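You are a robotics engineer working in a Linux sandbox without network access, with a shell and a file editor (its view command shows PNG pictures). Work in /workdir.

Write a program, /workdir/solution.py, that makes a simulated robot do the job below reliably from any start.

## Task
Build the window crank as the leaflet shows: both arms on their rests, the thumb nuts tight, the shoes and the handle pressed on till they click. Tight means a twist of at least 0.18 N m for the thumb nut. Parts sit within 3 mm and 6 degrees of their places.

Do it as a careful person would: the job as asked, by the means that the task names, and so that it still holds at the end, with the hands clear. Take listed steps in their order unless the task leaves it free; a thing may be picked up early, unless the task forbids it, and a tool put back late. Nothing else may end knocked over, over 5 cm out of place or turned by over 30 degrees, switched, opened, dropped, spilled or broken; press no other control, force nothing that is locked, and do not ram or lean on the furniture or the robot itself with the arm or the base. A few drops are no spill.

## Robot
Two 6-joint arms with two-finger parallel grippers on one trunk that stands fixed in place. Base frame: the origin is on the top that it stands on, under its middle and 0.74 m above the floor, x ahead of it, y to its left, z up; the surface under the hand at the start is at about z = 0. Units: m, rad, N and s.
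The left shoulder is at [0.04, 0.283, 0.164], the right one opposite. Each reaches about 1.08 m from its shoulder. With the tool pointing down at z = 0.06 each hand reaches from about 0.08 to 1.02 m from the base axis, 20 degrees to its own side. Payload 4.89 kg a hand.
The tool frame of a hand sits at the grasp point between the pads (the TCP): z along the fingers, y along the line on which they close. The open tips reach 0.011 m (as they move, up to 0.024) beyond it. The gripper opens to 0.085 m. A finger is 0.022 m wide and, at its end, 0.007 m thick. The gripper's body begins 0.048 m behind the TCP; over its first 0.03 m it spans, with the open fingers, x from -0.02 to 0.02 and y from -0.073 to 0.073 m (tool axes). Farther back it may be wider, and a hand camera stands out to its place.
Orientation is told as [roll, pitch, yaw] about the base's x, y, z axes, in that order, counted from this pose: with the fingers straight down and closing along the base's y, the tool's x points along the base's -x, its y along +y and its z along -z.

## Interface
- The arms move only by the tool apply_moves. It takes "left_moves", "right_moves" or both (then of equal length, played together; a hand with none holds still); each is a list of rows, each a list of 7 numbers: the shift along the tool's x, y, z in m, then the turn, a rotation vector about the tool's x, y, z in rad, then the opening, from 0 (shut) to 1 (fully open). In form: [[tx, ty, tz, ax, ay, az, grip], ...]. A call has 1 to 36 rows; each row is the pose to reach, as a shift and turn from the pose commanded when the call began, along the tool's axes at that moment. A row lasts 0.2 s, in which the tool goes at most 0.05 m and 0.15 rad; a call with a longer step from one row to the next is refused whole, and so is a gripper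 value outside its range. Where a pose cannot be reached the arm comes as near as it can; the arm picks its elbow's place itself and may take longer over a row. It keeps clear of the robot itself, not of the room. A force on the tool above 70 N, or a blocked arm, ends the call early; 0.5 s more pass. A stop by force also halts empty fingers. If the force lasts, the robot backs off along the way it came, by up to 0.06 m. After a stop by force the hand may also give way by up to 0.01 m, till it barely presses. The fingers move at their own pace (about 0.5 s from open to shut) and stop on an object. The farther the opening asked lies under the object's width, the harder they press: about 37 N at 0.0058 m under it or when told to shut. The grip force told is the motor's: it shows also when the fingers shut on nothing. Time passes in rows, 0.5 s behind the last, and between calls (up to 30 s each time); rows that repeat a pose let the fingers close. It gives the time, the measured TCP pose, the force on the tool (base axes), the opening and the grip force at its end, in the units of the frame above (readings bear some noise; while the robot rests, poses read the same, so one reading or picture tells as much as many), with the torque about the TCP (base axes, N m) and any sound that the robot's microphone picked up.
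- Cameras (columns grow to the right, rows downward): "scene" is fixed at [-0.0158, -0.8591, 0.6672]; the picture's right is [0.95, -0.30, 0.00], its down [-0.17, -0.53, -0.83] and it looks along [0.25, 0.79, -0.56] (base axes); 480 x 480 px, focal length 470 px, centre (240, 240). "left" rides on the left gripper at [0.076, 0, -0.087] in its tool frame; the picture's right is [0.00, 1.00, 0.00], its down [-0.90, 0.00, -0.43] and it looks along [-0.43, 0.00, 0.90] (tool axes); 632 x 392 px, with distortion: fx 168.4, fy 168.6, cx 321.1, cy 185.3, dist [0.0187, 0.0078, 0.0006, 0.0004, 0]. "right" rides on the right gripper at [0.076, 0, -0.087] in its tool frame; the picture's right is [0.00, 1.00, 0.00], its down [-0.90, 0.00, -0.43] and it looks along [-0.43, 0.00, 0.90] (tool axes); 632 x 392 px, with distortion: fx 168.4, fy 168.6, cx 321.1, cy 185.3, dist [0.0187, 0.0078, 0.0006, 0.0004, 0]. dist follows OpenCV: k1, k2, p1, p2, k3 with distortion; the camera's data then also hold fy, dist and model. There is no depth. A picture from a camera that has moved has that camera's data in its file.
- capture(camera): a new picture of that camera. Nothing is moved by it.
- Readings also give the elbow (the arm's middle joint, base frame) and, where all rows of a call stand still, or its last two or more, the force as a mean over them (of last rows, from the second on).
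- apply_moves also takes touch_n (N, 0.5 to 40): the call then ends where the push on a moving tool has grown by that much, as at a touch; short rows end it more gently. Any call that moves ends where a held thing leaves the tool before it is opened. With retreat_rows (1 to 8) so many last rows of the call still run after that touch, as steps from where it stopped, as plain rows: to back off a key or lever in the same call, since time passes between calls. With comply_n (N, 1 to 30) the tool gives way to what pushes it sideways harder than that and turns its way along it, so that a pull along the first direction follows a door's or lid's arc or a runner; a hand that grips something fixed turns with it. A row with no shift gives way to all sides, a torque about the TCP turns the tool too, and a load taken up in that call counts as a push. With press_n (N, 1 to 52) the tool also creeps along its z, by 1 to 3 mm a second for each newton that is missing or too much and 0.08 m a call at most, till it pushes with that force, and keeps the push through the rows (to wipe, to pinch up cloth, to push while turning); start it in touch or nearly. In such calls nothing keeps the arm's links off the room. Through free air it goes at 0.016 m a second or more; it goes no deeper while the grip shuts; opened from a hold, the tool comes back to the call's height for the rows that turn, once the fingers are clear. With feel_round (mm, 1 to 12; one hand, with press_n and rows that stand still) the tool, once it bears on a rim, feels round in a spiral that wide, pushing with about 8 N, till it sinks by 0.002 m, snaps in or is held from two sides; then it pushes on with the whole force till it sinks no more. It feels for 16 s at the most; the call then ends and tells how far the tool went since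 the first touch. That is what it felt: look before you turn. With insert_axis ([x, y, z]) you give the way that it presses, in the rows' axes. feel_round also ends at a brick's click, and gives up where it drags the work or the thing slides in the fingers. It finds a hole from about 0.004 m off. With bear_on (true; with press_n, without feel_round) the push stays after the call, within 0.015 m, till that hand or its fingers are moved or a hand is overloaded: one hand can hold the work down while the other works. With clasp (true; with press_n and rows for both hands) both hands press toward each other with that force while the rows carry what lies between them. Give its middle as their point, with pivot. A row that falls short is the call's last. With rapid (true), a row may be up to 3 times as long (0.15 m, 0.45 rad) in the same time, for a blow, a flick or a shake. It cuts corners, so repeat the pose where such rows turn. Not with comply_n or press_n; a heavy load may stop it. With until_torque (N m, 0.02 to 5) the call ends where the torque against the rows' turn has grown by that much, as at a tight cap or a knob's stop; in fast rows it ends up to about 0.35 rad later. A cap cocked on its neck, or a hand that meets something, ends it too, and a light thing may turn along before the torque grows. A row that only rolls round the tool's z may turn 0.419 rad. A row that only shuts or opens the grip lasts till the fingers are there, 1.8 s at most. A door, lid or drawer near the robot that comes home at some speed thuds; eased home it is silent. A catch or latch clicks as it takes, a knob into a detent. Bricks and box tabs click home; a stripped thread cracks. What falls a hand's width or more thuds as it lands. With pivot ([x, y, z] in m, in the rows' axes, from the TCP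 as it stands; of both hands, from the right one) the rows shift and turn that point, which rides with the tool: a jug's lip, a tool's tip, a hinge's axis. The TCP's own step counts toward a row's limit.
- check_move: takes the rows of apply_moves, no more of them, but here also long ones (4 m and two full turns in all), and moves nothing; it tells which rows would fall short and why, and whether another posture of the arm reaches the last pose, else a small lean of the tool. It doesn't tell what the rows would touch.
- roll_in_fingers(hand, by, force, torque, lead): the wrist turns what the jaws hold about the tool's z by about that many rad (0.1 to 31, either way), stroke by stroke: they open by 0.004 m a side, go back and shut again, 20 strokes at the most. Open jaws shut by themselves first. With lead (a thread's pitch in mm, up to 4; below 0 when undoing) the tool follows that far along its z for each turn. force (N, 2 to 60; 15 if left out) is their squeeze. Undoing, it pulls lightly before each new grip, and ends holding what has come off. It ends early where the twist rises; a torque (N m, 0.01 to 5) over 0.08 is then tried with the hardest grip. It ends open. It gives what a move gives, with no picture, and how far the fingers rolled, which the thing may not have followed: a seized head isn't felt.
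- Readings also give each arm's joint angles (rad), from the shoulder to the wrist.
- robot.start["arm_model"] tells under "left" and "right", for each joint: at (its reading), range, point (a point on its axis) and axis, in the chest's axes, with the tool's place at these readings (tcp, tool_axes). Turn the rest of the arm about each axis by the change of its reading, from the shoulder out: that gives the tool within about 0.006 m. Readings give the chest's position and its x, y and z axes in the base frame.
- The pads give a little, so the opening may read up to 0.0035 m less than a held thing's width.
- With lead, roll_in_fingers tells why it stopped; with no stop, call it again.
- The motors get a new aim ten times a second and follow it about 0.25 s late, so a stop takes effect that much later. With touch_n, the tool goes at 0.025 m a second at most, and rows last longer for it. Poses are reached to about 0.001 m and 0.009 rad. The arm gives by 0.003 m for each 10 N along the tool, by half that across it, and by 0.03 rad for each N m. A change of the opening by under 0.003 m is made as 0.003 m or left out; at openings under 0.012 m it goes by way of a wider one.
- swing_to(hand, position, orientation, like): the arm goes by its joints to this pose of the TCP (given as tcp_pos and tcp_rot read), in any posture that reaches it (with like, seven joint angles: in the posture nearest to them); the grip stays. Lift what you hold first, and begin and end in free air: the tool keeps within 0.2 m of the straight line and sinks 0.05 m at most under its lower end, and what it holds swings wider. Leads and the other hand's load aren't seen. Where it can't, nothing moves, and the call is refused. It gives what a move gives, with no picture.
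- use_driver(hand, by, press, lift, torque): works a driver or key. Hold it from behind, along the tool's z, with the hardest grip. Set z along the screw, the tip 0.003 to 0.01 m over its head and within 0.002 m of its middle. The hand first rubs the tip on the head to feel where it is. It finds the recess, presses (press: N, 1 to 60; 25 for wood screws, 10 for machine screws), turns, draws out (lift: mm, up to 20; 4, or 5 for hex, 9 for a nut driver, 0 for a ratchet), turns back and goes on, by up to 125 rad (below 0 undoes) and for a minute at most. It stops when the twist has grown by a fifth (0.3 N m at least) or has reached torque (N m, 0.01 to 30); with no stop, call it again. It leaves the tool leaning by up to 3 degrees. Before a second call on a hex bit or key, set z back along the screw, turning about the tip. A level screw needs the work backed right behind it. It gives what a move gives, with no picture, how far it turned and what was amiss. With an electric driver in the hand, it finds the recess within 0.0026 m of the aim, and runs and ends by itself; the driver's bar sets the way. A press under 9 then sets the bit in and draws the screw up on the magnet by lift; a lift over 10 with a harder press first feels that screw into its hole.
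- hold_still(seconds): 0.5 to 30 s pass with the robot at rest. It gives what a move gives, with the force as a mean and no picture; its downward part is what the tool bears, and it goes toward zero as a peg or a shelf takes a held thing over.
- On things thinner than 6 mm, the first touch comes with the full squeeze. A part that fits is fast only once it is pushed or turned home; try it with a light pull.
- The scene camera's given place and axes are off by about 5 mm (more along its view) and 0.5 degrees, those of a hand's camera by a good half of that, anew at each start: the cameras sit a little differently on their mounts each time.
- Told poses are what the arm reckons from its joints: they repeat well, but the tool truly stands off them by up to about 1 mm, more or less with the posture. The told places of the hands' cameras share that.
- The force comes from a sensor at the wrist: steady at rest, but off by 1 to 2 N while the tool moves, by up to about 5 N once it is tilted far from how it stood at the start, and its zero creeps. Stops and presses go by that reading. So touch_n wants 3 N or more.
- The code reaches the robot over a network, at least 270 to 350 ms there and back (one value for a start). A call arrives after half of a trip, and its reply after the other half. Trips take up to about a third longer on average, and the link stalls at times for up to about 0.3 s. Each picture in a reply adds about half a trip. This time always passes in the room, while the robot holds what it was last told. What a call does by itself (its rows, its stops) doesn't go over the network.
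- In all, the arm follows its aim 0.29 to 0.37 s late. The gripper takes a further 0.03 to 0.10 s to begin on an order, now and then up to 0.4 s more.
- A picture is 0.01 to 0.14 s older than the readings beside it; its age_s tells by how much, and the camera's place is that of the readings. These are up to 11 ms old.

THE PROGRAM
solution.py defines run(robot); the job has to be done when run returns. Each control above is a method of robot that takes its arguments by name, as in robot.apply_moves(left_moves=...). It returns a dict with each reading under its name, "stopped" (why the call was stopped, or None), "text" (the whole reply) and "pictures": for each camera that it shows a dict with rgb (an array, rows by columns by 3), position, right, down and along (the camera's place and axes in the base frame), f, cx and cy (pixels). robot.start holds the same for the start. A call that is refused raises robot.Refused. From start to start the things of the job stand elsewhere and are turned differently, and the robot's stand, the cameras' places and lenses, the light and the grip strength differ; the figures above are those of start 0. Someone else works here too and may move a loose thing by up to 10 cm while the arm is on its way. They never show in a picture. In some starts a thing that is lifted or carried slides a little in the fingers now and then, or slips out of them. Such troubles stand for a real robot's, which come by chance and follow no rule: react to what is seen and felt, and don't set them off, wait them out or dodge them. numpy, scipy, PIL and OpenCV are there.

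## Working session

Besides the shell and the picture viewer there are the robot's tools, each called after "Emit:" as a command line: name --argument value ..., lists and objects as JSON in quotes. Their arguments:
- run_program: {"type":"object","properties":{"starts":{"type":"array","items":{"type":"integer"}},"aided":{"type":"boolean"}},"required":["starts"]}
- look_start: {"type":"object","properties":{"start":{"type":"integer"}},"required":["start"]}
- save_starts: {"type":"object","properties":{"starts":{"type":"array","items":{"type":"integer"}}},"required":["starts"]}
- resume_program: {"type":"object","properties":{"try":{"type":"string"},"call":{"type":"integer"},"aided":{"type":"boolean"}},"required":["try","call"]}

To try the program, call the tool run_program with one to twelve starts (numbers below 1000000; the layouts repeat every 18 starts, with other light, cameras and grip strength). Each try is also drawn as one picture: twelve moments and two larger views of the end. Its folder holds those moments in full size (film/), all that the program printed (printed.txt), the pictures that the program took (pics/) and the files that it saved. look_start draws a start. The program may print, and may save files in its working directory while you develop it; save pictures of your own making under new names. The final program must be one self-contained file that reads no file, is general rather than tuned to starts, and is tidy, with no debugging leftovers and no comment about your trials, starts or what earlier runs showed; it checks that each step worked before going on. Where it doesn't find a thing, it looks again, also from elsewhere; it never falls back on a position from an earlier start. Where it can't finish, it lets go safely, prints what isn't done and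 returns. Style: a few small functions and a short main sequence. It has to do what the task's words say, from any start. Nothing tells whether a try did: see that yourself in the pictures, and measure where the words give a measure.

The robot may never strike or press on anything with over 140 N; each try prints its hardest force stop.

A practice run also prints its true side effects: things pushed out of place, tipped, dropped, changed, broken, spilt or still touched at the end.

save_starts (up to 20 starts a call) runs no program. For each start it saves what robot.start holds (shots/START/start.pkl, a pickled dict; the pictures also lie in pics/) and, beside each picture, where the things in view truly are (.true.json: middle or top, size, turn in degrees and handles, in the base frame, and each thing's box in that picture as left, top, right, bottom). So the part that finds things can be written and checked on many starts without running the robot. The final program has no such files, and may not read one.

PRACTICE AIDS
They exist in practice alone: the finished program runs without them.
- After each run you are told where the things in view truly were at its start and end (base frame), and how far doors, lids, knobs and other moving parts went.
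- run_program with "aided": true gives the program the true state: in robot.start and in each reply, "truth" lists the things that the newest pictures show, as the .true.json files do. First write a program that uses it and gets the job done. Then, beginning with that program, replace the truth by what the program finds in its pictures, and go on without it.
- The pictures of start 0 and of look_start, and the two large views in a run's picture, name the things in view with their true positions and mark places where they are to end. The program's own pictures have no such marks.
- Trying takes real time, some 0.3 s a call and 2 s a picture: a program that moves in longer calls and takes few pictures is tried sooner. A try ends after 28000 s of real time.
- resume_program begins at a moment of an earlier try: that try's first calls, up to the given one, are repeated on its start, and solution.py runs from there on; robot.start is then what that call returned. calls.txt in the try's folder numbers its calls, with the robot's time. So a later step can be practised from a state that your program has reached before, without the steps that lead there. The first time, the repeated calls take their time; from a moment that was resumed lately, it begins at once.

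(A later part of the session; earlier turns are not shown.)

Emit:
run_program --starts '[126,127,128,129,130,131,132,133,134]' --aided true

```text
start 126: the program ran to its end; ended at 1712 s after 672 calls; force stops 0; side effects: none; picture: runs/041_start126/film.png
truly, at the start (base frame, m): crank operator base middle [0.333, -0.049, 0.056], turned -90.0 degrees; bushing middle [0.281, 0.162, 0.011], turned 177.0 degrees; gear arm middle [0.308, 0.315, 0.028], turned 177.0 degrees; bushing middle [0.318, 0.367, 0.011], turned -97.0 degrees; gear arm middle [0.303, 0.225, 0.028], turned 177.0 degrees; worm shaft middle [0.355, -0.285, 0.025], turned -90.0 degrees; gear cover middle [0.365, -0.437, 0.015], turned 161.0 degrees; thumb nut middle [0.265, -0.441, 0.009], turned 176.0 degrees; slide shoe middle [0.12, 0.19, 0.016], turned 132.0 degrees; thumb nut middle [0.442, -0.339, 0.009], turned -85.0 degrees; crank handle middle [0.169, -0.335, 0.019], turned -21.0 degrees; leaflet middle [0.535, 0.03, 0.133], turned -89.0 degrees; worm parts board middle [0.28, -0.335, 0.013], turned -90.0 degrees; gear parts board middle [0.262, 0.272, 0.011], turned -93.0 degrees
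truly, at the end (base frame, m): crank operator base middle [0.333, -0.049, 0.056], turned -90.0 degrees; gear arm middle [0.334, -0.137, 0.085], turned -89.0 degrees; gear arm middle [0.333, 0.04, 0.085], turned 90.0 degrees; worm shaft middle [0.317, -0.049, 0.08], turned -11.0 degrees; gear cover middle [0.333, -0.049, 0.092], turned -89.0 degrees; slide shoe middle [0.335, -0.205, 0.089], turned -9.0 degrees; thumb nut middle [0.333, -0.081, 0.109], turned -134.0 degrees; slide shoe middle [0.333, 0.108, 0.089], turned 100.0 degrees; thumb nut middle [0.333, -0.018, 0.109], turned -66.0 degrees; crank handle middle [0.257, -0.049, 0.053], turned -90.0 degrees; leaflet middle [0.535, 0.03, 0.133], turned -89.0 degrees; worm parts board middle [0.28, -0.336, 0.013], turned -90.0 degrees; gear parts board middle [0.262, 0.272, 0.011], turned -93.0 degrees
Trouble: there is no clear way for the left hand
judge arm1 arm0 wor1 cov0 sho2 nut0 sho0 nut0 han1
cpu 163 calls 672

start 127: the program ran to its end; ended at 1450 s after 570 calls; force stops 0; side effects: none; picture: runs/041_start127/film.png
truly, at the start (base frame, m): crank operator base middle [0.321, 0.015, 0.056], turned -91.0 degrees; bushing middle [0.229, 0.221, 0.006], turned 160.0 degrees; gear arm middle [0.356, 0.378, 0.028], turned 176.0 degrees; bushing middle [0.36, 0.43, 0.011], turned 128.0 degrees; gear arm middle [0.35, 0.288, 0.028], turned 176.0 degrees; worm shaft middle [0.405, -0.235, 0.025], turned -90.0 degrees; gear cover middle [0.305, -0.285, 0.018], turned -90.0 degrees; slide shoe middle [0.236, 0.425, 0.016], turned -146.0 degrees; thumb nut middle [0.473, -0.334, 0.018], turned 75.0 degrees; slide shoe middle [0.468, 0.326, 0.007], turned -141.0 degrees; thumb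 nut middle [0.176, -0.353, 0.01], turned -3.0 degrees; crank handle middle [0.219, -0.285, 0.019], turned -20.0 degrees; leaflet middle [0.59, 0.02, 0.133], turned -90.0 degrees; worm parts board middle [0.33, -0.285, 0.013], turned -90.0 degrees; gear parts board middle [0.31, 0.336, 0.011], turned -94.0 degrees; faucet body middle [0.4, 0.69, 0.071], turned -90.0 degrees
truly, at the end (base frame, m): crank operator base middle [0.321, 0.014, 0.056], turned -91.0 degrees; gear arm middle [0.319, -0.074, 0.085], turned -91.0 degrees; gear arm middle [0.323, 0.103, 0.085], turned 88.0 degrees; worm shaft middle [0.306, 0.014, 0.08], turned -62.0 degrees; gear cover middle [0.32, 0.014, 0.092], turned -91.0 degrees; slide shoe middle [0.319, -0.143, 0.089], turned -172.0 degrees; thumb nut middle [0.321, 0.045, 0.109], turned 71.0 degrees; slide shoe middle [0.325, 0.171, 0.089], turned -145.0 degrees; thumb nut middle [0.32, -0.018, 0.109], turned 150.0 degrees; crank handle middle [0.246, 0.015, 0.053], turned -91.0 degrees; leaflet middle [0.59, 0.02, 0.133], turned -90.0 degrees; worm parts board middle [0.33, -0.285, 0.013], turned -90.0 degrees; gear parts board middle [0.31, 0.336, 0.011], turned -94.0 degrees
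judge arm1 arm1 wor0 cov1 sho1 nut1 sho1 nut1 han0
cpu 118 calls 570

start 128: the program ran to its end; ended at 1516 s after 583 calls; force stops 0; side effects: none; picture: runs/041_start128/film.png
truly, at the start (base frame, m): crank operator base middle [0.36, -0.048, 0.056], turned -89.0 degrees; bushing middle [0.265, 0.358, 0.015], turned 108.0 degrees; gear arm middle [0.373, 0.32, 0.028], turned 180.0 degrees; bushing middle [0.189, 0.38, 0.006], turned 99.0 degrees; gear arm middle [0.373, 0.23, 0.028], turned 180.0 degrees; worm shaft middle [0.405, -0.285, 0.025], turned -90.0 degrees; gear cover middle [0.343, -0.44, 0.014], turned 11.0 degrees; slide shoe middle [0.23, 0.306, 0.016], turned -2.0 degrees; thumb nut middle [0.462, -0.232, 0.009], turned -142.0 degrees; slide shoe middle [0.215, 0.193, 0.016], turned 22.0 degrees; thumb nut middle [0.4, -0.345, 0.018], turned 29.0 degrees; crank handle middle [0.219, -0.336, 0.019], turned -21.0 degrees; leaflet middle [0.59, -0.03, 0.133], turned -90.0 degrees; worm parts board middle [0.33, -0.335, 0.013], turned -90.0 degrees; gear parts board middle [0.33, 0.275, 0.011], turned -90.0 degrees
truly, at the end (base frame, m): crank operator base middle [0.359, -0.049, 0.056], turned -89.0 degrees; gear arm middle [0.362, -0.137, 0.085], turned -88.0 degrees; gear arm middle [0.357, 0.04, 0.085], turned 92.0 degrees; worm shaft middle [0.345, -0.049, 0.08], turned 86.0 degrees; gear cover middle [0.36, -0.05, 0.092], turned -89.0 degrees; slide shoe middle [0.364, -0.205, 0.089], turned -62.0 degrees; thumb nut middle [0.359, -0.018, 0.109], turned 78.0 degrees; slide shoe middle [0.355, 0.108, 0.089], turned 10.0 degrees; thumb nut middle [0.36, -0.081, 0.109], turned 37.0 degrees; crank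 handle middle [0.285, -0.052, 0.053], turned -89.0 degrees; leaflet middle [0.59, -0.03, 0.133], turned -90.0 degrees; worm parts board middle [0.33, -0.336, 0.013], turned -90.0 degrees; gear parts board middle [0.33, 0.275, 0.011], turned -90.0 degrees
judge arm2 arm1 wor1 cov1 sho2 nut1 sho1 nut1 han2
cpu 125 calls 583

start 129: the program ran to its end; ended at 1640 s after 618 calls; force stops 0; side effects: none; picture: runs/041_start129/film.png
truly, at the start (base frame, m): crank operator base middle [0.315, 0.111, 0.056], turned -122.0 degrees; bushing middle [0.324, 0.529, 0.006], turned 74.0 degrees; gear arm middle [0.366, 0.461, 0.028], turned 179.0 degrees; bushing middle [0.259, 0.418, 0.015], turned -108.0 degrees; gear arm middle [0.365, 0.371, 0.028], turned 179.0 degrees; worm shaft middle [0.405, -0.135, 0.025], turned -90.0 degrees; gear cover middle [0.305, -0.185, 0.018], turned -90.0 degrees; slide shoe middle [0.203, 0.528, 0.007], turned -123.0 degrees; thumb nut middle [0.272, -0.269, 0.018], turned 2.0 degrees; slide shoe middle [0.159, 0.332, 0.009], turned 88.0 degrees; thumb nut middle [0.424, -0.273, 0.018], turned -157.0 degrees; crank handle middle [0.219, -0.186, 0.019], turned -21.0 degrees; faucet body middle [0.4, 0.79, 0.071], turned -90.0 degrees; leaflet middle [0.593, 0.119, 0.133], turned -89.0 degrees; worm parts board middle [0.33, -0.185, 0.013], turned -90.0 degrees
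truly, at the end (base frame, m): crank operator base middle [0.315, 0.109, 0.056], turned -122.0 degrees; gear arm middle [0.269, 0.034, 0.085], turned -121.0 degrees; gear arm middle [0.362, 0.185, 0.085], turned 58.0 degrees; worm shaft middle [0.303, 0.117, 0.08], turned -85.0 degrees; gear cover middle [0.316, 0.109, 0.092], turned -122.0 degrees; slide shoe middle [0.233, -0.024, 0.089], turned -105.0 degrees; thumb nut middle [0.332, 0.136, 0.109], turned 40.0 degrees; slide shoe middle [0.399, 0.243, 0.089], turned -5.0 degrees; thumb nut middle [0.299, 0.083, 0.109], turned -104.0 degrees; crank handle middle [0.252, 0.149, 0.053], turned -122.0 degrees; leaflet middle [0.593, 0.119, 0.133], turned -89.0 degrees; gear parts board middle [0.322, 0.416, 0.011], turned -91.0 degrees; worm parts board middle [0.33, -0.185, 0.013], turned -90.0 degrees
judge arm1 arm1 wor1 cov1 sho1 nut0 sho1 nut1 han1
cpu 131 calls 618

start 130: the program ran to its end; ended at 1698 s after 679 calls; force stops 0; side effects: none; picture: runs/041_start130/film.png
truly, at the start (base frame, m): crank operator base middle [0.316, 0.018, 0.056], turned -107.0 degrees; bushing middle [0.407, 0.43, 0.006], turned 13.0 degrees; gear arm middle [0.373, 0.37, 0.028], turned 180.0 degrees; bushing middle [0.489, 0.353, 0.006], turned 92.0 degrees; gear arm middle [0.373, 0.28, 0.028], turned 180.0 degrees; worm shaft middle [0.405, -0.235, 0.025], turned -90.0 degrees; gear cover middle [0.305, -0.285, 0.018], turned -90.0 degrees; slide shoe middle [0.492, 0.293, 0.007], turned -118.0 degrees; thumb nut middle [0.398, -0.274, 0.018], turned 146.0 degrees; thumb nut middle [0.263, -0.385, 0.01], turned -47.0 degrees; crank handle middle [0.219, -0.286, 0.019], turned -20.0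 degrees; leaflet middle [0.594, 0.012, 0.133], turned -91.0 degrees; faucet body middle [0.4, 0.69, 0.071], turned -90.0 degrees; gear parts board middle [0.33, 0.325, 0.011], turned -90.0 degrees; worm parts board middle [0.33, -0.285, 0.013], turned -90.0 degrees
truly, at the end (base frame, m): crank operator base middle [0.316, 0.016, 0.056], turned -107.0 degrees; gear arm middle [0.29, -0.068, 0.085], turned -107.0 degrees; gear arm middle [0.342, 0.1, 0.085], turned 73.0 degrees; worm shaft middle [0.302, 0.02, 0.08], turned 69.0 degrees; gear cover middle [0.317, 0.015, 0.092], turned -107.0 degrees; slide shoe middle [0.363, 0.165, 0.089], turned -132.0 degrees; thumb nut middle [0.325, 0.046, 0.109], turned 109.0 degrees; slide shoe middle [0.27, -0.133, 0.089], turned 126.0 degrees; thumb nut middle [0.307, -0.015, 0.109], turned 47.0 degrees; crank handle middle [0.245, 0.037, 0.053], turned -107.0 degrees; leaflet middle [0.594, 0.012, 0.133], turned -91.0 degrees; gear parts board middle [0.33, 0.325, 0.011], turned -90.0 degrees; worm parts board middle [0.33, -0.285, 0.013], turned -90.0 degrees
Trouble: the arm does not lie straight on its rest
Trouble: the shoe slipped out of the fingers
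judge arm1 arm1 wor1 cov1 sho1 nut0 sho1 nut1 han1
cpu 148 calls 679

start 131: the program ran to its end; ended at 1585 s after 627 calls; force stops 0; side effects: none; picture: runs/041_start131/film.png
truly, at the start (base frame, m): crank operator base middle [0.331, 0.011, 0.056], turned 77.0 degrees; bushing middle [0.365, 0.228, 0.011], turned 123.0 degrees; gear arm middle [0.373, 0.37, 0.028], turned -180.0 degrees; bushing middle [0.192, 0.355, 0.015], turned 36.0 degrees; gear arm middle [0.373, 0.28, 0.028], turned -180.0 degrees; worm shaft middle [0.405, -0.235, 0.025], turned -90.0 degrees; gear cover middle [0.325, -0.342, 0.018], turned -110.0 degrees; slide shoe middle [0.211, 0.242, 0.016], turned -86.0 degrees; thumb nut middle [0.484, -0.365, 0.012], turned -178.0 degrees; slide shoe middle [0.202, 0.411, 0.016], turned 78.0 degrees; thumb nut middle [0.409, -0.281, 0.018], turned -147.0 degrees; crank handle middle [0.219, -0.286, 0.019], turned -21.0 degrees; leaflet middle [0.59, 0.02, 0.133], turned -90.0 degrees; gear parts board middle [0.33, 0.325, 0.011], turned -90.0 degrees; faucet body middle [0.4, 0.69, 0.071], turned -90.0 degrees
truly, at the end (base frame, m): crank operator base middle [0.324, 0.011, 0.056], turned 75.0 degrees; gear arm middle [0.347, 0.096, 0.085], turned 75.0 degrees; gear arm middle [0.301, -0.074, 0.085], turned -106.0 degrees; worm shaft middle [0.338, 0.007, 0.08], turned -136.0 degrees; gear cover middle [0.325, 0.011, 0.092], turned -105.0 degrees; slide shoe middle [0.282, -0.14, 0.089], turned -117.0 degrees; thumb nut middle [0.332, 0.041, 0.109], turned 154.0 degrees; slide shoe middle [0.365, 0.162, 0.089], turned 112.0 degrees; thumb nut middle [0.316, -0.02, 0.109], turned -111.0 degrees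; crank handle middle [0.396, -0.009, 0.053], turned 75.0 degrees; leaflet middle [0.59, 0.02, 0.133], turned -90.0 degrees; worm parts board middle [0.331, -0.288, 0.013], turned -91.0 degrees; gear parts board middle [0.33, 0.325, 0.011], turned -90.0 degrees
judge arm0 arm0 wor1 cov1 sho1 nut0 sho1 nut1 han1
cpu 143 calls 627

start 132: the program ran to its end; ended at 1648 s after 622 calls; force stops 0; side effects: none; picture: runs/041_start132/film.png
truly, at the start (base frame, m): crank operator base middle [0.347, 0.023, 0.056], turned -91.0 degrees; bushing middle [0.308, 0.43, 0.006], turned -48.0 degrees; gear arm middle [0.373, 0.37, 0.028], turned -180.0 degrees; bushing middle [0.17, 0.243, 0.006], turned -179.0 degrees; gear arm middle [0.373, 0.28, 0.028], turned -180.0 degrees; worm shaft middle [0.405, -0.235, 0.025], turned -90.0 degrees; gear cover middle [0.298, -0.229, 0.018], turned 89.0 degrees; slide shoe middle [0.368, 0.222, 0.009], turned 175.0 degrees; thumb nut middle [0.425, -0.295, 0.018], turned -119.0 degrees; thumb nut middle [0.29, -0.384, 0.01], turned -176.0 degrees; crank handle middle [0.219, -0.285, 0.019], turned -19.0 degrees; leaflet middle [0.595, 0.039, 0.133], turned -90.0 degrees; faucet body middle [0.4, 0.69, 0.071], turned -90.0 degrees; gear parts board middle [0.33, 0.325, 0.011], turned -90.0 degrees; worm parts board middle [0.33, -0.285, 0.013], turned -90.0 degrees
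truly, at the end (base frame, m): crank operator base middle [0.346, 0.022, 0.056], turned -90.0 degrees; gear arm middle [0.346, -0.066, 0.085], turned -91.0 degrees; gear arm middle [0.346, 0.11, 0.085], turned 90.0 degrees; worm shaft middle [0.33, 0.022, 0.08], turned 85.0 degrees; gear cover middle [0.346, 0.022, 0.092], turned 89.0 degrees; slide shoe middle [0.347, 0.178, 0.089], turned -51.0 degrees; thumb nut middle [0.346, 0.053, 0.109], turned -71.0 degrees; slide shoe middle [0.345, -0.135, 0.089], turned 105.0 degrees; thumb nut middle [0.346, -0.01, 0.109], turned -53.0 degrees; crank handle middle [0.27, 0.021, 0.053], turned -90.0 degrees; leaflet middle [0.595, 0.039, 0.133], turned -90.0 degrees; gear parts board middle [0.33, 0.325, 0.011], turned -90.0 degrees; worm parts board middle [0.33, -0.285, 0.013], turned -90.0 degrees
Trouble: the shoe is no longer where it was
judge arm0 arm0 wor1 cov0 sho1 nut0 sho1 nut0 han1
cpu 145 calls 622

start 133: the program ran to its end; ended at 1536 s after 591 calls; force stops 0; side effects: none; picture: runs/041_start133/film.png
truly, at the start (base frame, m): crank operator base middle [0.351, -0.076, 0.056], turned -85.0 degrees; bushing middle [0.267, 0.157, 0.015], turned -8.0 degrees; gear arm middle [0.373, 0.27, 0.028], turned 180.0 degrees; bushing middle [0.182, 0.329, 0.006], turned -93.0 degrees; gear arm middle [0.373, 0.18, 0.028], turned 180.0 degrees; worm shaft middle [0.405, -0.335, 0.025], turned -90.0 degrees; gear cover middle [0.305, -0.385, 0.018], turned -90.0 degrees; slide shoe middle [0.222, 0.23, 0.016], turned 46.0 degrees; thumb nut middle [0.491, -0.347, 0.009], turned -131.0 degrees; slide shoe middle [0.16, 0.195, 0.007], turned 146.0 degrees; thumb nut middle [0.206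, -0.274, 0.013], turned 9.0 degrees; crank handle middle [0.219, -0.386, 0.019], turned -20.0 degrees; leaflet middle [0.588, -0.062, 0.133], turned -90.0 degrees; gear parts board middle [0.33, 0.225, 0.011], turned -90.0 degrees; worm parts board middle [0.33, -0.385, 0.013], turned -90.0 degrees
truly, at the end (base frame, m): crank operator base middle [0.351, -0.077, 0.056], turned -85.0 degrees; gear arm middle [0.358, -0.165, 0.085], turned -85.0 degrees; gear arm middle [0.344, 0.011, 0.085], turned 94.0 degrees; worm shaft middle [0.336, -0.077, 0.08], turned -85.0 degrees; gear cover middle [0.351, -0.077, 0.092], turned -85.0 degrees; slide shoe middle [0.339, 0.079, 0.089], turned -10.0 degrees; thumb nut middle [0.353, -0.108, 0.109], turned 86.0 degrees; slide shoe middle [0.364, -0.233, 0.089], turned 9.0 degrees; thumb nut middle [0.348, -0.045, 0.109], turned -109.0 degrees; crank handle middle [0.277, -0.085, 0.054], turned -85.0 degrees; leaflet middle [0.588, -0.062, 0.133], turned -90.0 degrees; gear parts board middle [0.33, 0.225, 0.011], turned -90.0 degrees; worm parts board middle [0.33, -0.385, 0.013], turned -90.0 degrees
Trouble: the shoe slipped out of the fingers
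judge arm1 arm1 wor1 cov0 sho2 nut1 sho1 nut1 han2
cpu 148 calls 591

start 134: the program ran to its end; ended at 1548 s after 597 calls; force stops 0; side effects: none; picture: runs/041_start134/film.png
truly, at the start (base frame, m): crank operator base middle [0.329, 0.023, 0.056], turned -90.0 degrees; gear arm middle [0.373, 0.37, 0.028], turned 180.0 degrees; bushing middle [0.187, 0.327, 0.015], turned 133.0 degrees; gear arm middle [0.373, 0.28, 0.028], turned 180.0 degrees; worm shaft middle [0.403, -0.267, 0.025], turned -97.0 degrees; gear cover middle [0.322, -0.384, 0.018], turned -1.0 degrees; slide shoe middle [0.274, 0.425, 0.007], turned 43.0 degrees; thumb nut middle [0.409, -0.32, 0.018], turned -20.0 degrees; slide shoe middle [0.164, 0.272, 0.009], turned 76.0 degrees; thumb nut middle [0.397, -0.188, 0.009], turned -173.0 degrees; crank handle middle [0.212, -0.293, 0.019], turned -28.0 degrees; leaflet middle [0.59, 0.02, 0.133], turned -90.0 degrees; gear parts board middle [0.33, 0.325, 0.011], turned -90.0 degrees; worm parts board middle [0.323, -0.307, 0.013], turned -97.0 degrees
truly, at the end (base frame, m): crank operator base middle [0.33, 0.022, 0.056], turned -90.0 degrees; gear arm middle [0.33, -0.067, 0.085], turned -90.0 degrees; gear arm middle [0.331, 0.11, 0.085], turned 89.0 degrees; worm shaft middle [0.316, 0.021, 0.08], turned -88.0 degrees; gear cover middle [0.331, 0.022, 0.092], turned 90.0 degrees; slide shoe middle [0.33, -0.135, 0.089], turned -31.0 degrees; thumb nut middle [0.33, -0.01, 0.109], turned 23.0 degrees; slide shoe middle [0.331, 0.178, 0.089], turned 2.0 degrees; thumb nut middle [0.33, 0.053, 0.109], turned -153.0 degrees; crank handle middle [0.256, 0.024, 0.053], turned -90.0 degrees;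 leaflet middle [0.59, 0.02, 0.133], turned -90.0 degrees; gear parts board middle [0.33, 0.325, 0.011], turned -90.0 degrees; worm parts board middle [0.323, -0.307, 0.013], turned -97.0 degrees
Trouble: the bushing slipped out of the fingers
Trouble: the bushing is no longer where it was
judge arm0 arm1 wor1 cov1 sho0 nut0 sho1 nut0 han2
cpu 157 calls 597
```

```bash
cd /workdir && grep -n -B14 -A3 "no clear way" runs/041_start126/trace.txt | cut -c1-150; echo ------; awk '/== step 12/,/== step 13/' runs/041_start130/trace.txt | cut -c1-170 | head -60; awk '/== step 14/,/== step 15/' runs/041_start130/trace.txt | cut -c1-170 | head -60
```

```text
32-  #149 HOLD bushing x0 d[0.  0.5 0.4] r[ 0.  -0.8  0. ] ev8>20 ERR[ 0.1 -0.4  1. ] t180/1 0s
33-   entered 38.8
34-   short 15.4
35-  #159 refit base d[-0.  -0.1 -0.2] r[-0.  0. -0.] s0.49 ERR[-1.3 -0.3  0. ] t0/0
36-   sits bushing [ 1.   1.1 -3.7] [-0.2 -0.6  0. ] 0.72
37-  #163 refit base d[ 0.5  0.5 -0.3] r[-0.   0.   0.1] s0.69 ERR[-0.8  0.2 -0.1] t0/0
38-   sits bushing [ 0.5  0.4 -0.6] [ 1.8 -0.5 -0. ] 0.53
39-== step 3 at call 163
40-bushing
41- #172 inspect bushing True [316.9 366.1  11.4] tilt34 6s ERR[-1.1 -0.9  0.4] t36/34
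42-  plan bushing 0s left cost1.1 lean19/15 goal[400.  431.2   8.2] tilt0
43-  #177 refit bushing d[ 0.3  0.1 -0.1] r[-0.   0.  -0.4] s0.66 ERR[-0.7 -0.8  0.4] t36/34
44-  #181 refit bushing held d[-0.6  0.4  0. ] r[-0.1  0.4  0.3] s0.53 ERR[ 0.2  0.  -0.1] t36/34
45-  #182 picked o21.2
46:Trouble: there is no clear way for the left hand
47-  #186 HOLD bushing x-0 d[0.  0.3 0.5] r[ 0.1  1.1 -0. ] ev12>25 ERR[0.3 0.9 0.7] t17/17 0s
48- #204 inspect bushing True [417.  399.9   6.1] tilt180 3s ERR[-1.  -0.1  0.1] t0/180
49-  plan bushing 0s left cost0.6 lean0/0 goal[331.9 -80.2  89.7] tilt0
------
== step 12 at call 397
shoe clicked
  #401 refit base d[0.1 0.2 0. ] r[-0.  -0.  -0.1] s0.57 ERR[-0.5 -0.6  0.7] t0/0
  #401 refit arm held d[ 0.3  0.1 -0. ] r[-0. -0.  0.] s0.71 ERR[ 1.7 -0.1  0.6] t0/0
   pin [-156.4   -0.8   91.1]
  #417 refit base d[-0.1 -0.3 -0. ] r[-0.   0.   0.1] s0.66 ERR[-0.6 -0.9  0.7] t0/0
  #417 refit arm held d[0.3 0.3 0. ] r[-0.  -0.  -0.2] s0.86 ERR[2.3 0.3 0.6] t0/0
   pin [-156.1   -0.    91.2]
  #430 refit base d[ 0.2  0.1 -0. ] r[-0.   0.   0.1] s0.68 ERR[-0.4 -0.8  0.7] t0/0
  #430 refit arm held d[-0.4 -0.3 -0.1] r[ 0.  -0.  -0.9] s0.77 ERR[ 2.  -0.1  0.5] t0/0
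   pin [-156.5    1.7   91. ]
  #446 refit base d[-0.   0.1  0. ] r[ 0.  0. -0.] s0.70 ERR[-0.5 -0.7  0.7] t0/0
  #446 refit arm held d[-0.   0.1 -0.1] r[ 0. -0.  1.] s0.53 ERR[ 1.6 -0.1  0.4] t0/0
   pin [-156.6   -0.4   90.9]
Trouble: the arm does not lie straight on its rest
  #467 refit base d[-0.8 -1.3  0. ] r[ 0.  -0.  -0.1] s0.69 ERR[-0.9 -0.9  0.6] t0/0
  #467 refit arm held d[-0.1 -0.  -0. ] r[ 0.  -0.  -1.1] s0.54 ERR[ 1.2 -0.5  0.2] t0/0
   pin [-156.7    1.9   90.9]
  #483 refit base d[0.4 0.1 0.1] r[0.  0.  0.1] s0.69 ERR[-0.5 -0.9  0.7] t0/0
  #483 refit arm held d[ 0.5 -0.   0. ] r[0.  0.  0.7] s0.53 ERR[2.2 0.3 0.2] t0/0
   pin [-156.1    0.4   90.9]
  #488 apply l {'touch_n': 5} p[363.  164.6 121.6] f[0.  0.1 1.4] o0.0 stopped in row 5 (left hand): touch
   0.1:3:0.0   0.4:8:0.0   0.4:13:0.0  #492 apply l {} p[363.2 164.8 119.7] f[-2.4  1.8 24.1] o0.0 heard: snap
   1.9:24:0.0
  #498 refit base d[0.  0.  0.1] r[0. 0. 0.] s0.70 ERR[-0.5 -0.8  0.7] t0/0
  #498 refit arm held d[ 0.   0.3 -0.1] r[ 0.  -0.   0.1] s0.53 ERR[ 2.5 -0.4  0.1] t0/0
   pin [-156.1    0.6   90.8]
== step 13 at call 498
== step 14 at call 602
shoe clicked
  #605 refit base d[ 0.3 -0.  -0.1] r[ 0. -0. -0.] s0.55 ERR[0.9 0.  0.6] t0/0
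  #605 refit arm held d[-0.3 -0.1  0. ] r[0.  0.  0.3] s0.70 ERR[-1.4 -0.3  0.6] t0/0
   pin [156.    1.7  90.9]
  #621 refit base d[-0.9  0.4 -0.2] r[ 0.  -0.   0.4] s0.69 ERR[0.  0.4 0.5] t0/0
  #621 refit arm held d[-0.2  0.4 -0.3] r[ 0.   0.  -0.9] s0.60 ERR[-2.1 -0.1  0.3] t0/0
   pin [155.8   0.2  90.6]
  #626 apply l {'touch_n': 5} p[ 270.1 -131.8  121.8] f[0.7 0.5 1.6] o0.0 stopped in row 5 (left hand): touch
   0.1:3:0.0   0.3:7:0.0   0.5:12:0.0  #630 apply l {} p[ 270.4 -132.1  119.9] f[-1.5  1.4 21. ] o0.0 heard: snap
   1.9:21:0.0
  #636 refit base d[-0.1  0.  -0.2] r[ 0.  -0.   0.1] s0.69 ERR[-0.1  0.5  0.5] t0/0
  #636 refit arm held d[-0.1  0.3 -0.2] r[ 0.   0.  -0.2] s0.59 ERR[-2.2 -0.1  0.1] t0/0
   pin [155.8   0.   90.4]
== step 15 at call 636
```

```bash
cd /workdir && ./mk "" 99 /tmp/inj.py
```

```text
STOP=99
INJECT=(0.25,12)
```

Emit:
run_program --starts '[135,136,137,138,139,140,141,142,143]' --aided true

```text
start 135: the program ran to its end; ended at 3168 s after 1419 calls; force stops 0; side effects: none; picture: runs/042_start135/film.png
truly, at the start (base frame, m): crank operator base middle [0.259, 0.044, 0.056], turned 137.0 degrees; bushing middle [0.18, 0.411, 0.015], turned 149.0 degrees; gear arm middle [0.315, 0.419, 0.028], turned -173.0 degrees; bushing middle [0.202, 0.349, 0.015], turned 96.0 degrees; gear arm middle [0.326, 0.33, 0.028], turned -173.0 degrees; worm shaft middle [0.355, -0.235, 0.025], turned -90.0 degrees; gear cover middle [0.255, -0.285, 0.018], turned -90.0 degrees; slide shoe middle [0.203, 0.277, 0.016], turned 157.0 degrees; thumb nut middle [0.191, -0.351, 0.018], turned 71.0 degrees; slide shoe middle [0.155, 0.311, 0.016], turned 132.0 degrees; thumb nut middle [0.217, -0.186, 0.012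], turned -11.0 degrees; crank handle middle [0.169, -0.286, 0.019], turned -20.0 degrees; faucet body middle [0.35, 0.69, 0.071], turned -90.0 degrees; leaflet middle [0.542, 0.028, 0.133], turned -89.0 degrees; leaflet middle [0.544, 1.03, 0.133], turned -90.0 degrees
truly, at the end (base frame, m): crank operator base middle [0.259, 0.044, 0.056], turned 137.0 degrees; bushing middle [0.284, 0.324, 0.031], turned 93.0 degrees; bushing middle [0.282, 0.022, 0.072], turned -33.0 degrees; gear arm middle [0.326, 0.33, 0.028], turned -173.0 degrees; worm shaft middle [0.269, 0.055, 0.08], turned 137.0 degrees; gear cover middle [0.255, -0.285, 0.018], turned -90.0 degrees; slide shoe middle [0.203, 0.277, 0.016], turned 157.0 degrees; thumb nut middle [0.191, -0.351, 0.018], turned 70.0 degrees; thumb nut middle [0.217, -0.186, 0.012], turned -11.0 degrees; crank handle middle [0.169, -0.286, 0.019], turned -22.0 degrees; worm parts board middle [0.28, -0.286, 0.013], turned -90.0 degrees; gear parts board middle [0.277, 0.369, 0.011], turned -83.0 degrees; leaflet middle [0.542, 0.028, 0.133], turned -89.0 degrees; basil pizza slice middle [0.285, -0.75, 0.021], turned -93.0 degrees; olive pizza slice middle [0.2, -0.75, 0.021], turned -90.0 degrees; serving board middle [0.2, -0.75, 0.005], turned -90.0 degrees
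Trouble: no loose worm was found
Trouble: the bushing slipped out of the fingers
Trouble: no loose bushing was found
Trouble: the bushing slipped out of the fingers
Trouble: no loose bushing was found
Trouble: no loose bushing was found
Trouble: no loose bushing was found
Trouble: no loose bushing was found
Trouble: no loose bushing was found
FAILED 3 Trouble('it failed 7 times') 
cpu 609 calls 1419

start 136: the program ran to its end; ended at 2509 s after 1035 calls; force stops 0; side effects: none; picture: runs/042_start136/film.png
truly, at the start (base frame, m): crank operator base middle [0.371, -0.082, 0.056], turned -91.0 degrees; bushing middle [0.19, 0.123, 0.011], turned -180.0 degrees; gear arm middle [0.371, 0.266, 0.028], turned -180.0 degrees; gear arm middle [0.371, 0.176, 0.028], turned -180.0 degrees; worm shaft middle [0.405, -0.335, 0.025], turned -90.0 degrees; gear cover middle [0.305, -0.385, 0.018], turned -90.0 degrees; slide shoe middle [0.271, 0.329, 0.007], turned 134.0 degrees; thumb nut middle [0.237, -0.491, 0.009], turned 44.0 degrees; slide shoe middle [0.259, 0.229, 0.016], turned -151.0 degrees; thumb nut middle [0.376, -0.491, 0.009], turned -116.0 degrees; crank handle middle [0.219, -0.386, 0.019], turned -20.0 degrees; leaflet middle [0.594, -0.088, 0.133], turned -91.0 degrees; gear parts board middle [0.328, 0.22, 0.011], turned -90.0 degrees
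truly, at the end (base frame, m): crank operator base middle [0.371, -0.083, 0.056], turned -91.0 degrees; gear arm middle [0.369, -0.172, 0.085], turned -91.0 degrees; gear arm middle [0.373, 0.006, 0.085], turned 89.0 degrees; worm shaft middle [0.356, -0.082, 0.08], turned -91.0 degrees; gear cover middle [0.371, -0.083, 0.092], turned -91.0 degrees; slide shoe middle [0.368, -0.24, 0.089], turned 53.0 degrees; thumb nut middle [0.371, -0.052, 0.109], turned -128.0 degrees; slide shoe middle [0.375, 0.074, 0.089], turned -136.0 degrees; thumb nut middle [0.37, -0.115, 0.109], turned -125.0 degrees; crank handle middle [0.296, -0.084, 0.053], turned -91.0 degrees; leaflet middle [0.594, -0.088, 0.133], turned -91.0 degrees; worm parts board middle [0.33, -0.385, 0.013], turned -90.0 degrees; gear parts board middle [0.328, 0.22, 0.011], turned -90.0 degrees
Trouble: the bushing slipped out of the fingers
Trouble: the bushing slipped out of the fingers
Trouble: the nut slipped out of the fingers
Trouble: the nut slipped out of the fingers
Trouble: the nut slipped out of the fingers
Trouble: the nut slipped out of the fingers
Trouble: the nut slipped out of the fingers
judge arm1 arm1 wor1 cov0 sho0 nut1 sho1 nut1 han2
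cpu 360 calls 1035

start 137: the program ran to its end; ended at 1094 s after 497 calls; force stops 0; side effects: none; picture: runs/042_start137/film.png
truly, at the start (base frame, m): crank operator base middle [0.386, -0.065, 0.056], turned -87.0 degrees; bushing middle [0.247, 0.181, 0.015], turned 57.0 degrees; gear arm middle [0.373, 0.27, 0.028], turned 180.0 degrees; bushing middle [0.263, 0.333, 0.006], turned -40.0 degrees; gear arm middle [0.373, 0.18, 0.028], turned 180.0 degrees; worm shaft middle [0.402, -0.346, 0.025], turned -91.0 degrees; gear cover middle [0.324, -0.441, 0.018], turned -118.0 degrees; slide shoe middle [0.188, 0.174, 0.016], turned 110.0 degrees; thumb nut middle [0.22, -0.315, 0.018], turned -89.0 degrees; slide shoe middle [0.171, 0.272, 0.007], turned 140.0 degrees; thumb nut middle [0.33, -0.295, 0.012], turned -36.0 degrees; crank handle middle [0.215, -0.392, 0.019], turned -21.0 degrees; leaflet middle [0.59, -0.08, 0.133], turned -90.0 degrees; gear parts board middle [0.33, 0.225, 0.011], turned -90.0 degrees
truly, at the end (base frame, m): crank operator base middle [0.386, -0.065, 0.056], turned -87.0 degrees; bushing middle [0.385, -0.034, 0.072], turned 49.0 degrees; gear arm middle [0.373, 0.27, 0.028], turned 180.0 degrees; bushing middle [0.388, -0.096, 0.072], turned -4.0 degrees; gear arm middle [0.225, -0.001, 0.007], turned -33.0 degrees; worm shaft middle [0.371, -0.066, 0.08], turned -87.0 degrees; gear cover middle [0.324, -0.441, 0.018], turned -118.0 degrees; slide shoe middle [0.188, 0.174, 0.016], turned 110.0 degrees; thumb nut middle [0.22, -0.315, 0.018], turned -89.0 degrees; slide shoe middle [0.171, 0.272, 0.007], turned 140.0 degrees; thumb nut middle [0.33, -0.295, 0.012], turned -36.0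 degrees; crank handle middle [0.215, -0.392, 0.019], turned -22.0 degrees; gear parts board middle [0.33, 0.225, 0.011], turned -90.0 degrees; leaflet middle [0.59, -0.08, 0.133], turned -90.0 degrees; worm parts board middle [0.326, -0.394, 0.013], turned -91.0 degrees
Trouble: the bushing slipped out of the fingers
Trouble: the fingers did not close on the bushing
Trouble: the arm slipped out of the fingers
Trouble: the fingers did not close on the arm
Trouble: the fingers did not close on the arm
Trouble: the fingers did not close on the arm
Trouble: the fingers did not close on the arm
Trouble: the fingers did not close on the arm
Trouble: the arm slipped out of the fingers
FAILED 4 Trouble('it failed 7 times') 
cpu 219 calls 497

start 138: the program ran to its end; ended at 3570 s after 1473 calls; force stops 0; side effects: none; picture: runs/042_start138/film.png
truly, at the start (base frame, m): crank operator base middle [0.417, 0.03, 0.056], turned -89.0 degrees; bushing middle [0.291, 0.39, 0.015], turned -110.0 degrees; gear arm middle [0.423, 0.421, 0.028], turned -170.0 degrees; gear arm middle [0.439, 0.333, 0.028], turned -170.0 degrees; worm shaft middle [0.405, -0.235, 0.025], turned -90.0 degrees; gear cover middle [0.312, -0.321, 0.018], turned 93.0 degrees; slide shoe middle [0.304, 0.222, 0.007], turned 30.0 degrees; thumb nut middle [0.441, -0.175, 0.013], turned 90.0 degrees; slide shoe middle [0.263, 0.342, 0.016], turned -65.0 degrees; thumb nut middle [0.486, -0.392, 0.009], turned -152.0 degrees; leaflet middle [0.593, 0.02, 0.133], turned -89.0 degrees; gear parts board middle [0.388, 0.369, 0.011], turned -80.0 degrees; worm parts board middle [0.33, -0.285, 0.013], turned -90.0 degrees; faucet body middle [0.4, 0.69, 0.071], turned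 -90.0 degrees
truly, at the end (base frame, m): crank operator base middle [0.419, 0.031, 0.056], turned -89.0 degrees; gear arm middle [0.42, -0.057, 0.085], turned -89.0 degrees; gear arm middle [0.418, 0.119, 0.085], turned 91.0 degrees; worm shaft middle [0.405, 0.031, 0.08], turned -69.0 degrees; gear cover middle [0.419, 0.03, 0.092], turned 92.0 degrees; slide shoe middle [0.417, 0.188, 0.089], turned 17.0 degrees; thumb nut middle [0.419, 0.062, 0.109], turned 176.0 degrees; slide shoe middle [0.421, -0.125, 0.089], turned -147.0 degrees; thumb nut middle [0.42, -0.001, 0.109], turned -128.0 degrees; crank handle middle [0.345, 0.03, 0.053], turned -89.0 degrees; leaflet middle [0.593, 0.02, 0.133], turned -89.0 degrees; worm parts board middle [0.331, -0.287, 0.013], turned -90.0 degrees; gear parts board middle [0.388, 0.369, 0.011], turned -80.0 degrees
Trouble: the bushing slipped out of the fingers
Trouble: the bushing slipped out of the fingers
Trouble: no loose bushing was found
Trouble: no loose bushing was found
Trouble: the fingers did not close on the nut
Trouble: the fingers did not close on the nut
Trouble: the nut slipped out of the fingers
Trouble: the nut slipped out of the fingers
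Trouble: the shoe slipped out of the fingers
Trouble: the shoe slipped out of the fingers
Trouble: the handle slipped out of the fingers
judge arm1 arm1 wor1 cov1 sho1 nut1 sho1 nut1 han1
cpu 564 calls 1473

start 139: the program ran to its end; ended at 3286 s after 1315 calls; force stops 0; side effects: none; picture: runs/042_start139/film.png
truly, at the start (base frame, m): crank operator base middle [0.297, -0.338, 0.056], turned -93.0 degrees; bushing middle [0.442, -0.062, 0.006], turned 48.0 degrees; gear arm middle [0.323, 0.02, 0.028], turned -180.0 degrees; bushing middle [0.383, -0.128, 0.006], turned -69.0 degrees; gear arm middle [0.323, -0.07, 0.028], turned -180.0 degrees; worm shaft middle [0.343, -0.597, 0.025], turned -94.0 degrees; gear cover middle [0.126, -0.737, 0.009], turned -15.0 degrees; slide shoe middle [0.121, -0.107, 0.007], turned -20.0 degrees; thumb nut middle [0.371, -0.739, 0.018], turned 6.0 degrees; slide shoe middle [0.134, 0.078, 0.009], turned 15.0 degrees; thumb nut middle [0.395, -0.641, 0.018], turned -144.0 degrees; crank handle middle [0.154, -0.636, 0.019], turned -25.0 degrees; worm parts board middle [0.265, -0.642, 0.013], turned -94.0 degrees; leaflet middle [0.541, -0.338, 0.133], turned -89.0 degrees; gear parts board middle [0.28, -0.025, 0.011], turned -90.0 degrees; olive pizza slice middle [0.2, -1.1, 0.021], turned -90.0 degrees
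truly, at the end (base frame, m): crank operator base middle [0.295, -0.338, 0.056], turned -93.0 degrees; gear arm middle [0.29, -0.426, 0.085], turned -93.0 degrees; gear arm middle [0.3, -0.25, 0.085], turned 87.0 degrees; worm shaft middle [0.28, -0.336, 0.08], turned 87.0 degrees; gear cover middle [0.296, -0.338, 0.092], turned 87.0 degrees; slide shoe middle [0.304, -0.182, 0.089], turned 119.0 degrees; thumb nut middle [0.293, -0.369, 0.109], turned -56.0 degrees; slide shoe middle [0.286, -0.495, 0.09], turned -174.0 degrees; thumb nut middle [0.297, -0.306, 0.109], turned -154.0 degrees; crank handle middle [0.154, -0.636, 0.019], turned -25.0 degrees; worm parts board middle [0.265, -0.643, 0.013], turned -94.0 degrees; leaflet middle [0.542, -0.338, 0.133], turned -89.0 degrees
Trouble: the worm slipped out of the fingers
Trouble: the worm slipped out of the fingers
Trouble: the bushing slipped out of the fingers
Trouble: the bushing slipped out of the fingers
Trouble: the nut slipped out of the fingers
Trouble: the nut slipped out of the fingers
Trouble: the nut slipped out of the fingers
Trouble: the nut slipped out of the fingers
Trouble: the shoe slipped out of the fingers
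Trouble: the shoe could not be stood up
Trouble: the shoe slipped out of the fingers
Trouble: the shoe could not be stood up
Trouble: no hand can reach [ 0.3 -0.5  0.1]
Trouble: no hand can reach [ 0.3 -0.5  0.1]
Trouble: no hand can reach [ 0.3 -0.5  0.1]
Trouble: no hand can reach [ 0.3 -0.5  0.1]
Trouble: no hand can reach [ 0.3 -0.5  0.1]
Trouble: no hand can reach [ 0.3 -0.5  0.1]
Trouble: no hand can reach [ 0.3 -0.5  0.1]
FAILED 14 Trouble('it failed 7 times') 
cpu 520 calls 1315

start 140: the program ran to its end; ended at 3408 s after 1324 calls; force stops 0; side effects: none; picture: runs/042_start140/film.png
truly, at the start (base frame, m): crank operator base middle [0.396, 0.03, 0.056], turned -81.0 degrees; bushing middle [0.337, 0.432, 0.006], turned 129.0 degrees; gear arm middle [0.373, 0.37, 0.028], turned -180.0 degrees; bushing middle [0.176, 0.389, 0.011], turned 0.0 degrees; gear arm middle [0.373, 0.28, 0.028], turned -180.0 degrees; worm shaft middle [0.405, -0.235, 0.025], turned -90.0 degrees; gear cover middle [0.419, -0.381, 0.015], turned 86.0 degrees; slide shoe middle [0.27, 0.424, 0.007], turned 157.0 degrees; thumb nut middle [0.328, -0.371, 0.018], turned 114.0 degrees; thumb nut middle [0.266, -0.384, 0.011], turned 0.0 degrees; crank handle middle [0.219, -0.285, 0.019], turned -21.0 degrees; leaflet middle [0.59, 0.018, 0.133], turned -89.0 degrees; gear parts board middle [0.33, 0.325, 0.011], turned -90.0 degrees; worm parts board middle [0.33, -0.285, 0.013], turned -90.0 degrees
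truly, at the end (base frame, m): crank operator base middle [0.396, 0.031, 0.056], turned -81.0 degrees; gear arm middle [0.41, -0.056, 0.085], turned -80.0 degrees; gear arm middle [0.382, 0.117, 0.085], turned 99.0 degrees; worm shaft middle [0.382, 0.029, 0.08], turned 99.0 degrees; gear cover middle [0.396, 0.03, 0.092], turned -81.0 degrees; slide shoe middle [0.421, -0.123, 0.089], turned -65.0 degrees; thumb nut middle [0.391, 0.062, 0.109], turned 107.0 degrees; slide shoe middle [0.371, 0.185, 0.089], turned -94.0 degrees; thumb nut middle [0.401, 0.0, 0.109], turned 106.0 degrees; crank handle middle [0.322, 0.018, 0.053], turned -81.0 degrees; leaflet middle [0.59, 0.018, 0.133], turned -89.0 degrees; gear parts board middle [0.33, 0.324, 0.011], turned -90.0 degrees; worm parts board middle [0.33, -0.285, 0.013], turned -90.0 degrees
Trouble: the worm slipped out of the fingers
Trouble: the worm is no longer where it was
Trouble: the worm slipped out of the fingers
Trouble: the bushing slipped out of the fingers
Trouble: the left hand was stopped on its way: the held thing left the tool
Trouble: the left hand was stopped on its way: the held thing left the tool
Trouble: the nut slipped out of the fingers
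Trouble: the nut slipped out of the fingers
Trouble: the fingers did not close on the shoe
Trouble: the shoe slipped out of the fingers
Trouble: the shoe slipped out of the fingers
Trouble: the shoe slipped out of the fingers
judge arm0 arm1 wor1 cov1 sho1 nut0 sho1 nut0 han1
cpu 662 calls 1324

start 141: the program ran to its end; ended at 2638 s after 1067 calls; force stops 0; side effects: none; picture: runs/042_start141/film.png
truly, at the start (base frame, m): crank operator base middle [0.322, -0.071, 0.056], turned -75.0 degrees; bushing middle [0.216, 0.332, 0.006], turned 49.0 degrees; gear arm middle [0.323, 0.27, 0.028], turned -180.0 degrees; bushing middle [0.121, 0.247, 0.006], turned -44.0 degrees; gear arm middle [0.323, 0.18, 0.028], turned -180.0 degrees; worm shaft middle [0.355, -0.335, 0.025], turned -90.0 degrees; gear cover middle [0.257, -0.331, 0.018], turned -96.0 degrees; slide shoe middle [0.219, 0.18, 0.016], turned 32.0 degrees; thumb nut middle [0.44, -0.365, 0.009], turned 37.0 degrees; slide shoe middle [0.125, 0.174, 0.011], turned 79.0 degrees; thumb nut middle [0.257, -0.417, 0.018], turned -180.0 degrees; crank handle middle [0.169, -0.386, 0.019], turned -19.0 degrees; leaflet middle [0.54, -0.08, 0.133], turned -90.0 degrees; worm parts board middle [0.28, -0.385, 0.013], turned -90.0 degrees; gear parts board middle [0.28, 0.225, 0.011], turned -90.0 degrees
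truly, at the end (base frame, m): crank operator base middle [0.322, -0.072, 0.056], turned -75.0 degrees; gear arm middle [0.345, -0.157, 0.085], turned -75.0 degrees; gear arm middle [0.3, 0.014, 0.085], turned 105.0 degrees; worm shaft middle [0.308, -0.075, 0.08], turned 99.0 degrees; gear cover middle [0.323, -0.072, 0.092], turned -75.0 degrees; slide shoe middle [0.283, 0.08, 0.089], turned 29.0 degrees; thumb nut middle [0.314, -0.041, 0.109], turned 120.0 degrees; slide shoe middle [0.363, -0.223, 0.089], turned -77.0 degrees; thumb nut middle [0.33, -0.102, 0.109], turned 170.0 degrees; crank handle middle [0.25, -0.091, 0.053], turned -75.0 degrees; leaflet middle [0.54, -0.08, 0.133], turned -90.0 degrees; gear parts board middle [0.281, 0.225, 0.011], turned -90.0 degrees; worm parts board middle [0.28, -0.385, 0.013], turned -90.0 degrees
Trouble: the arm slipped out of the fingers
Trouble: the fingers did not close on the arm
Trouble: the fingers did not close on the arm
Trouble: the arm slipped out of the fingers
Trouble: the cover slipped out of the fingers
Trouble: the nut slipped out of the fingers
Trouble: the shoe slipped out of the fingers
judge arm0 arm1 wor1 cov1 sho2 nut1 sho1 nut0 han1
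cpu 442 calls 1067

start 142: the program ran to its end; ended at 2610 s after 1029 calls; force stops 0; side effects: none; picture: runs/042_start142/film.png
truly, at the start (base frame, m): crank operator base middle [0.364, -0.02, 0.056], turned -93.0 degrees; bushing middle [0.204, 0.164, 0.006], turned -114.0 degrees; gear arm middle [0.373, 0.32, 0.028], turned 180.0 degrees; gear arm middle [0.373, 0.23, 0.028], turned 180.0 degrees; worm shaft middle [0.386, -0.274, 0.025], turned -87.0 degrees; gear cover middle [0.199, -0.438, 0.013], turned 8.0 degrees; slide shoe middle [0.223, 0.218, 0.016], turned -150.0 degrees; thumb nut middle [0.41, -0.308, 0.018], turned -79.0 degrees; slide shoe middle [0.176, 0.236, 0.007], turned 146.0 degrees; thumb nut middle [0.276, -0.293, 0.018], turned -122.0 degrees; crank handle middle [0.203, -0.335, 0.019], turned -17.0 degrees; leaflet middle [0.594, -0.015, 0.133], turned -90.0 degrees; worm parts board middle [0.314, -0.329, 0.013], turned -87.0 degrees; gear parts board middle [0.33, 0.275, 0.011], turned -90.0 degrees
truly, at the end (base frame, m): crank operator base middle [0.363, -0.019, 0.056], turned -93.0 degrees; gear arm middle [0.359, -0.108, 0.085], turned -92.0 degrees; gear arm middle [0.367, 0.069, 0.085], turned 88.0 degrees; worm shaft middle [0.348, -0.018, 0.08], turned 82.0 degrees; gear cover middle [0.363, -0.018, 0.092], turned -93.0 degrees; slide shoe middle [0.37, 0.137, 0.089], turned 150.0 degrees; thumb nut middle [0.361, -0.051, 0.109], turned -62.0 degrees; slide shoe middle [0.356, -0.176, 0.089], turned -20.0 degrees; thumb nut middle [0.364, 0.012, 0.109], turned 141.0 degrees; crank handle middle [0.288, -0.016, 0.053], turned -93.0 degrees; leaflet middle [0.594, -0.015,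 0.133], turned -90.0 degrees; gear parts board middle [0.33, 0.275, 0.011], turned -90.0 degrees; worm parts board middle [0.314, -0.329, 0.013], turned -87.0 degrees
Trouble: the bushing slipped out of the fingers
Trouble: the arm slipped out of the fingers
Trouble: the arm slipped out of the fingers
Trouble: the cover slipped out of the fingers
Trouble: the nut slipped out of the fingers
Trouble: the nut slipped out of the fingers
Trouble: the nut slipped out of the fingers
Trouble: the handle slipped out of the fingers
judge arm1 arm1 wor0 cov1 sho1 nut1 sho1 nut1 han1
cpu 464 calls 1029

start 143: the program ran to its end; ended at 1129 s after 507 calls; force stops 0; side effects: none; picture: runs/042_start143/film.png
truly, at the start (base frame, m): crank operator base middle [0.336, 0.015, 0.056], turned -115.0 degrees; bushing middle [0.25, 0.263, 0.015], turned 1.0 degrees; gear arm middle [0.338, 0.4, 0.028], turned -169.0 degrees; bushing middle [0.17, 0.307, 0.015], turned -154.0 degrees; gear arm middle [0.356, 0.312, 0.028], turned -169.0 degrees; worm shaft middle [0.389, -0.234, 0.025], turned -91.0 degrees; gear cover middle [0.468, -0.332, 0.015], turned -4.0 degrees; slide shoe middle [0.244, 0.344, 0.016], turned -147.0 degrees; thumb nut middle [0.46, -0.392, 0.009], turned -176.0 degrees; slide shoe middle [0.213, 0.225, 0.007], turned -167.0 degrees; thumb nut middle [0.332, -0.363, 0.018], turned 175.0 degrees; crank handle middle [0.202, -0.282, 0.019], turned -21.0 degrees; leaflet middle [0.581, -0.05, 0.133], turned -89.0 degrees; gear parts board middle [0.304, 0.348, 0.011], turned -79.0 degrees; worm parts board middle [0.313, -0.283, 0.013], turned -91.0 degrees
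truly, at the end (base frame, m): crank operator base middle [0.336, 0.015, 0.056], turned -115.0 degrees; gear arm middle [0.338, 0.4, 0.028], turned -169.0 degrees; bushing middle [0.323, -0.014, 0.072], turned -175.0 degrees; gear arm middle [0.241, 0.137, 0.007], turned 34.0 degrees; worm shaft middle [0.322, 0.021, 0.08], turned -115.0 degrees; gear cover middle [0.468, -0.332, 0.015], turned -4.0 degrees; slide shoe middle [0.244, 0.344, 0.016], turned -147.0 degrees; thumb nut middle [0.46, -0.392, 0.009], turned -176.0 degrees; slide shoe middle [0.213, 0.225, 0.007], turned -167.0 degrees; thumb nut middle [0.332, -0.363, 0.018], turned 175.0 degrees; crank handle middle [0.202, -0.282, 0.019], turned -22.0 degrees; gear parts board middle [0.304, 0.348, 0.011], turned -79.0 degrees; leaflet middle [0.581, -0.05, 0.133], turned -89.0 degrees; worm parts board middle [0.313, -0.283, 0.013], turned -91.0 degrees
Trouble: the bushing slipped out of the fingers
Trouble: the arm slipped out of the fingers
Trouble: the arm slipped out of the fingers
Trouble: the fingers did not close on the arm
Trouble: the fingers did not close on the arm
Trouble: the fingers did not close on the arm
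Trouble: the fingers did not close on the arm
Trouble: the fingers did not close on the arm
FAILED 4 Trouble('it failed 7 times') 
cpu 246 calls 507
```

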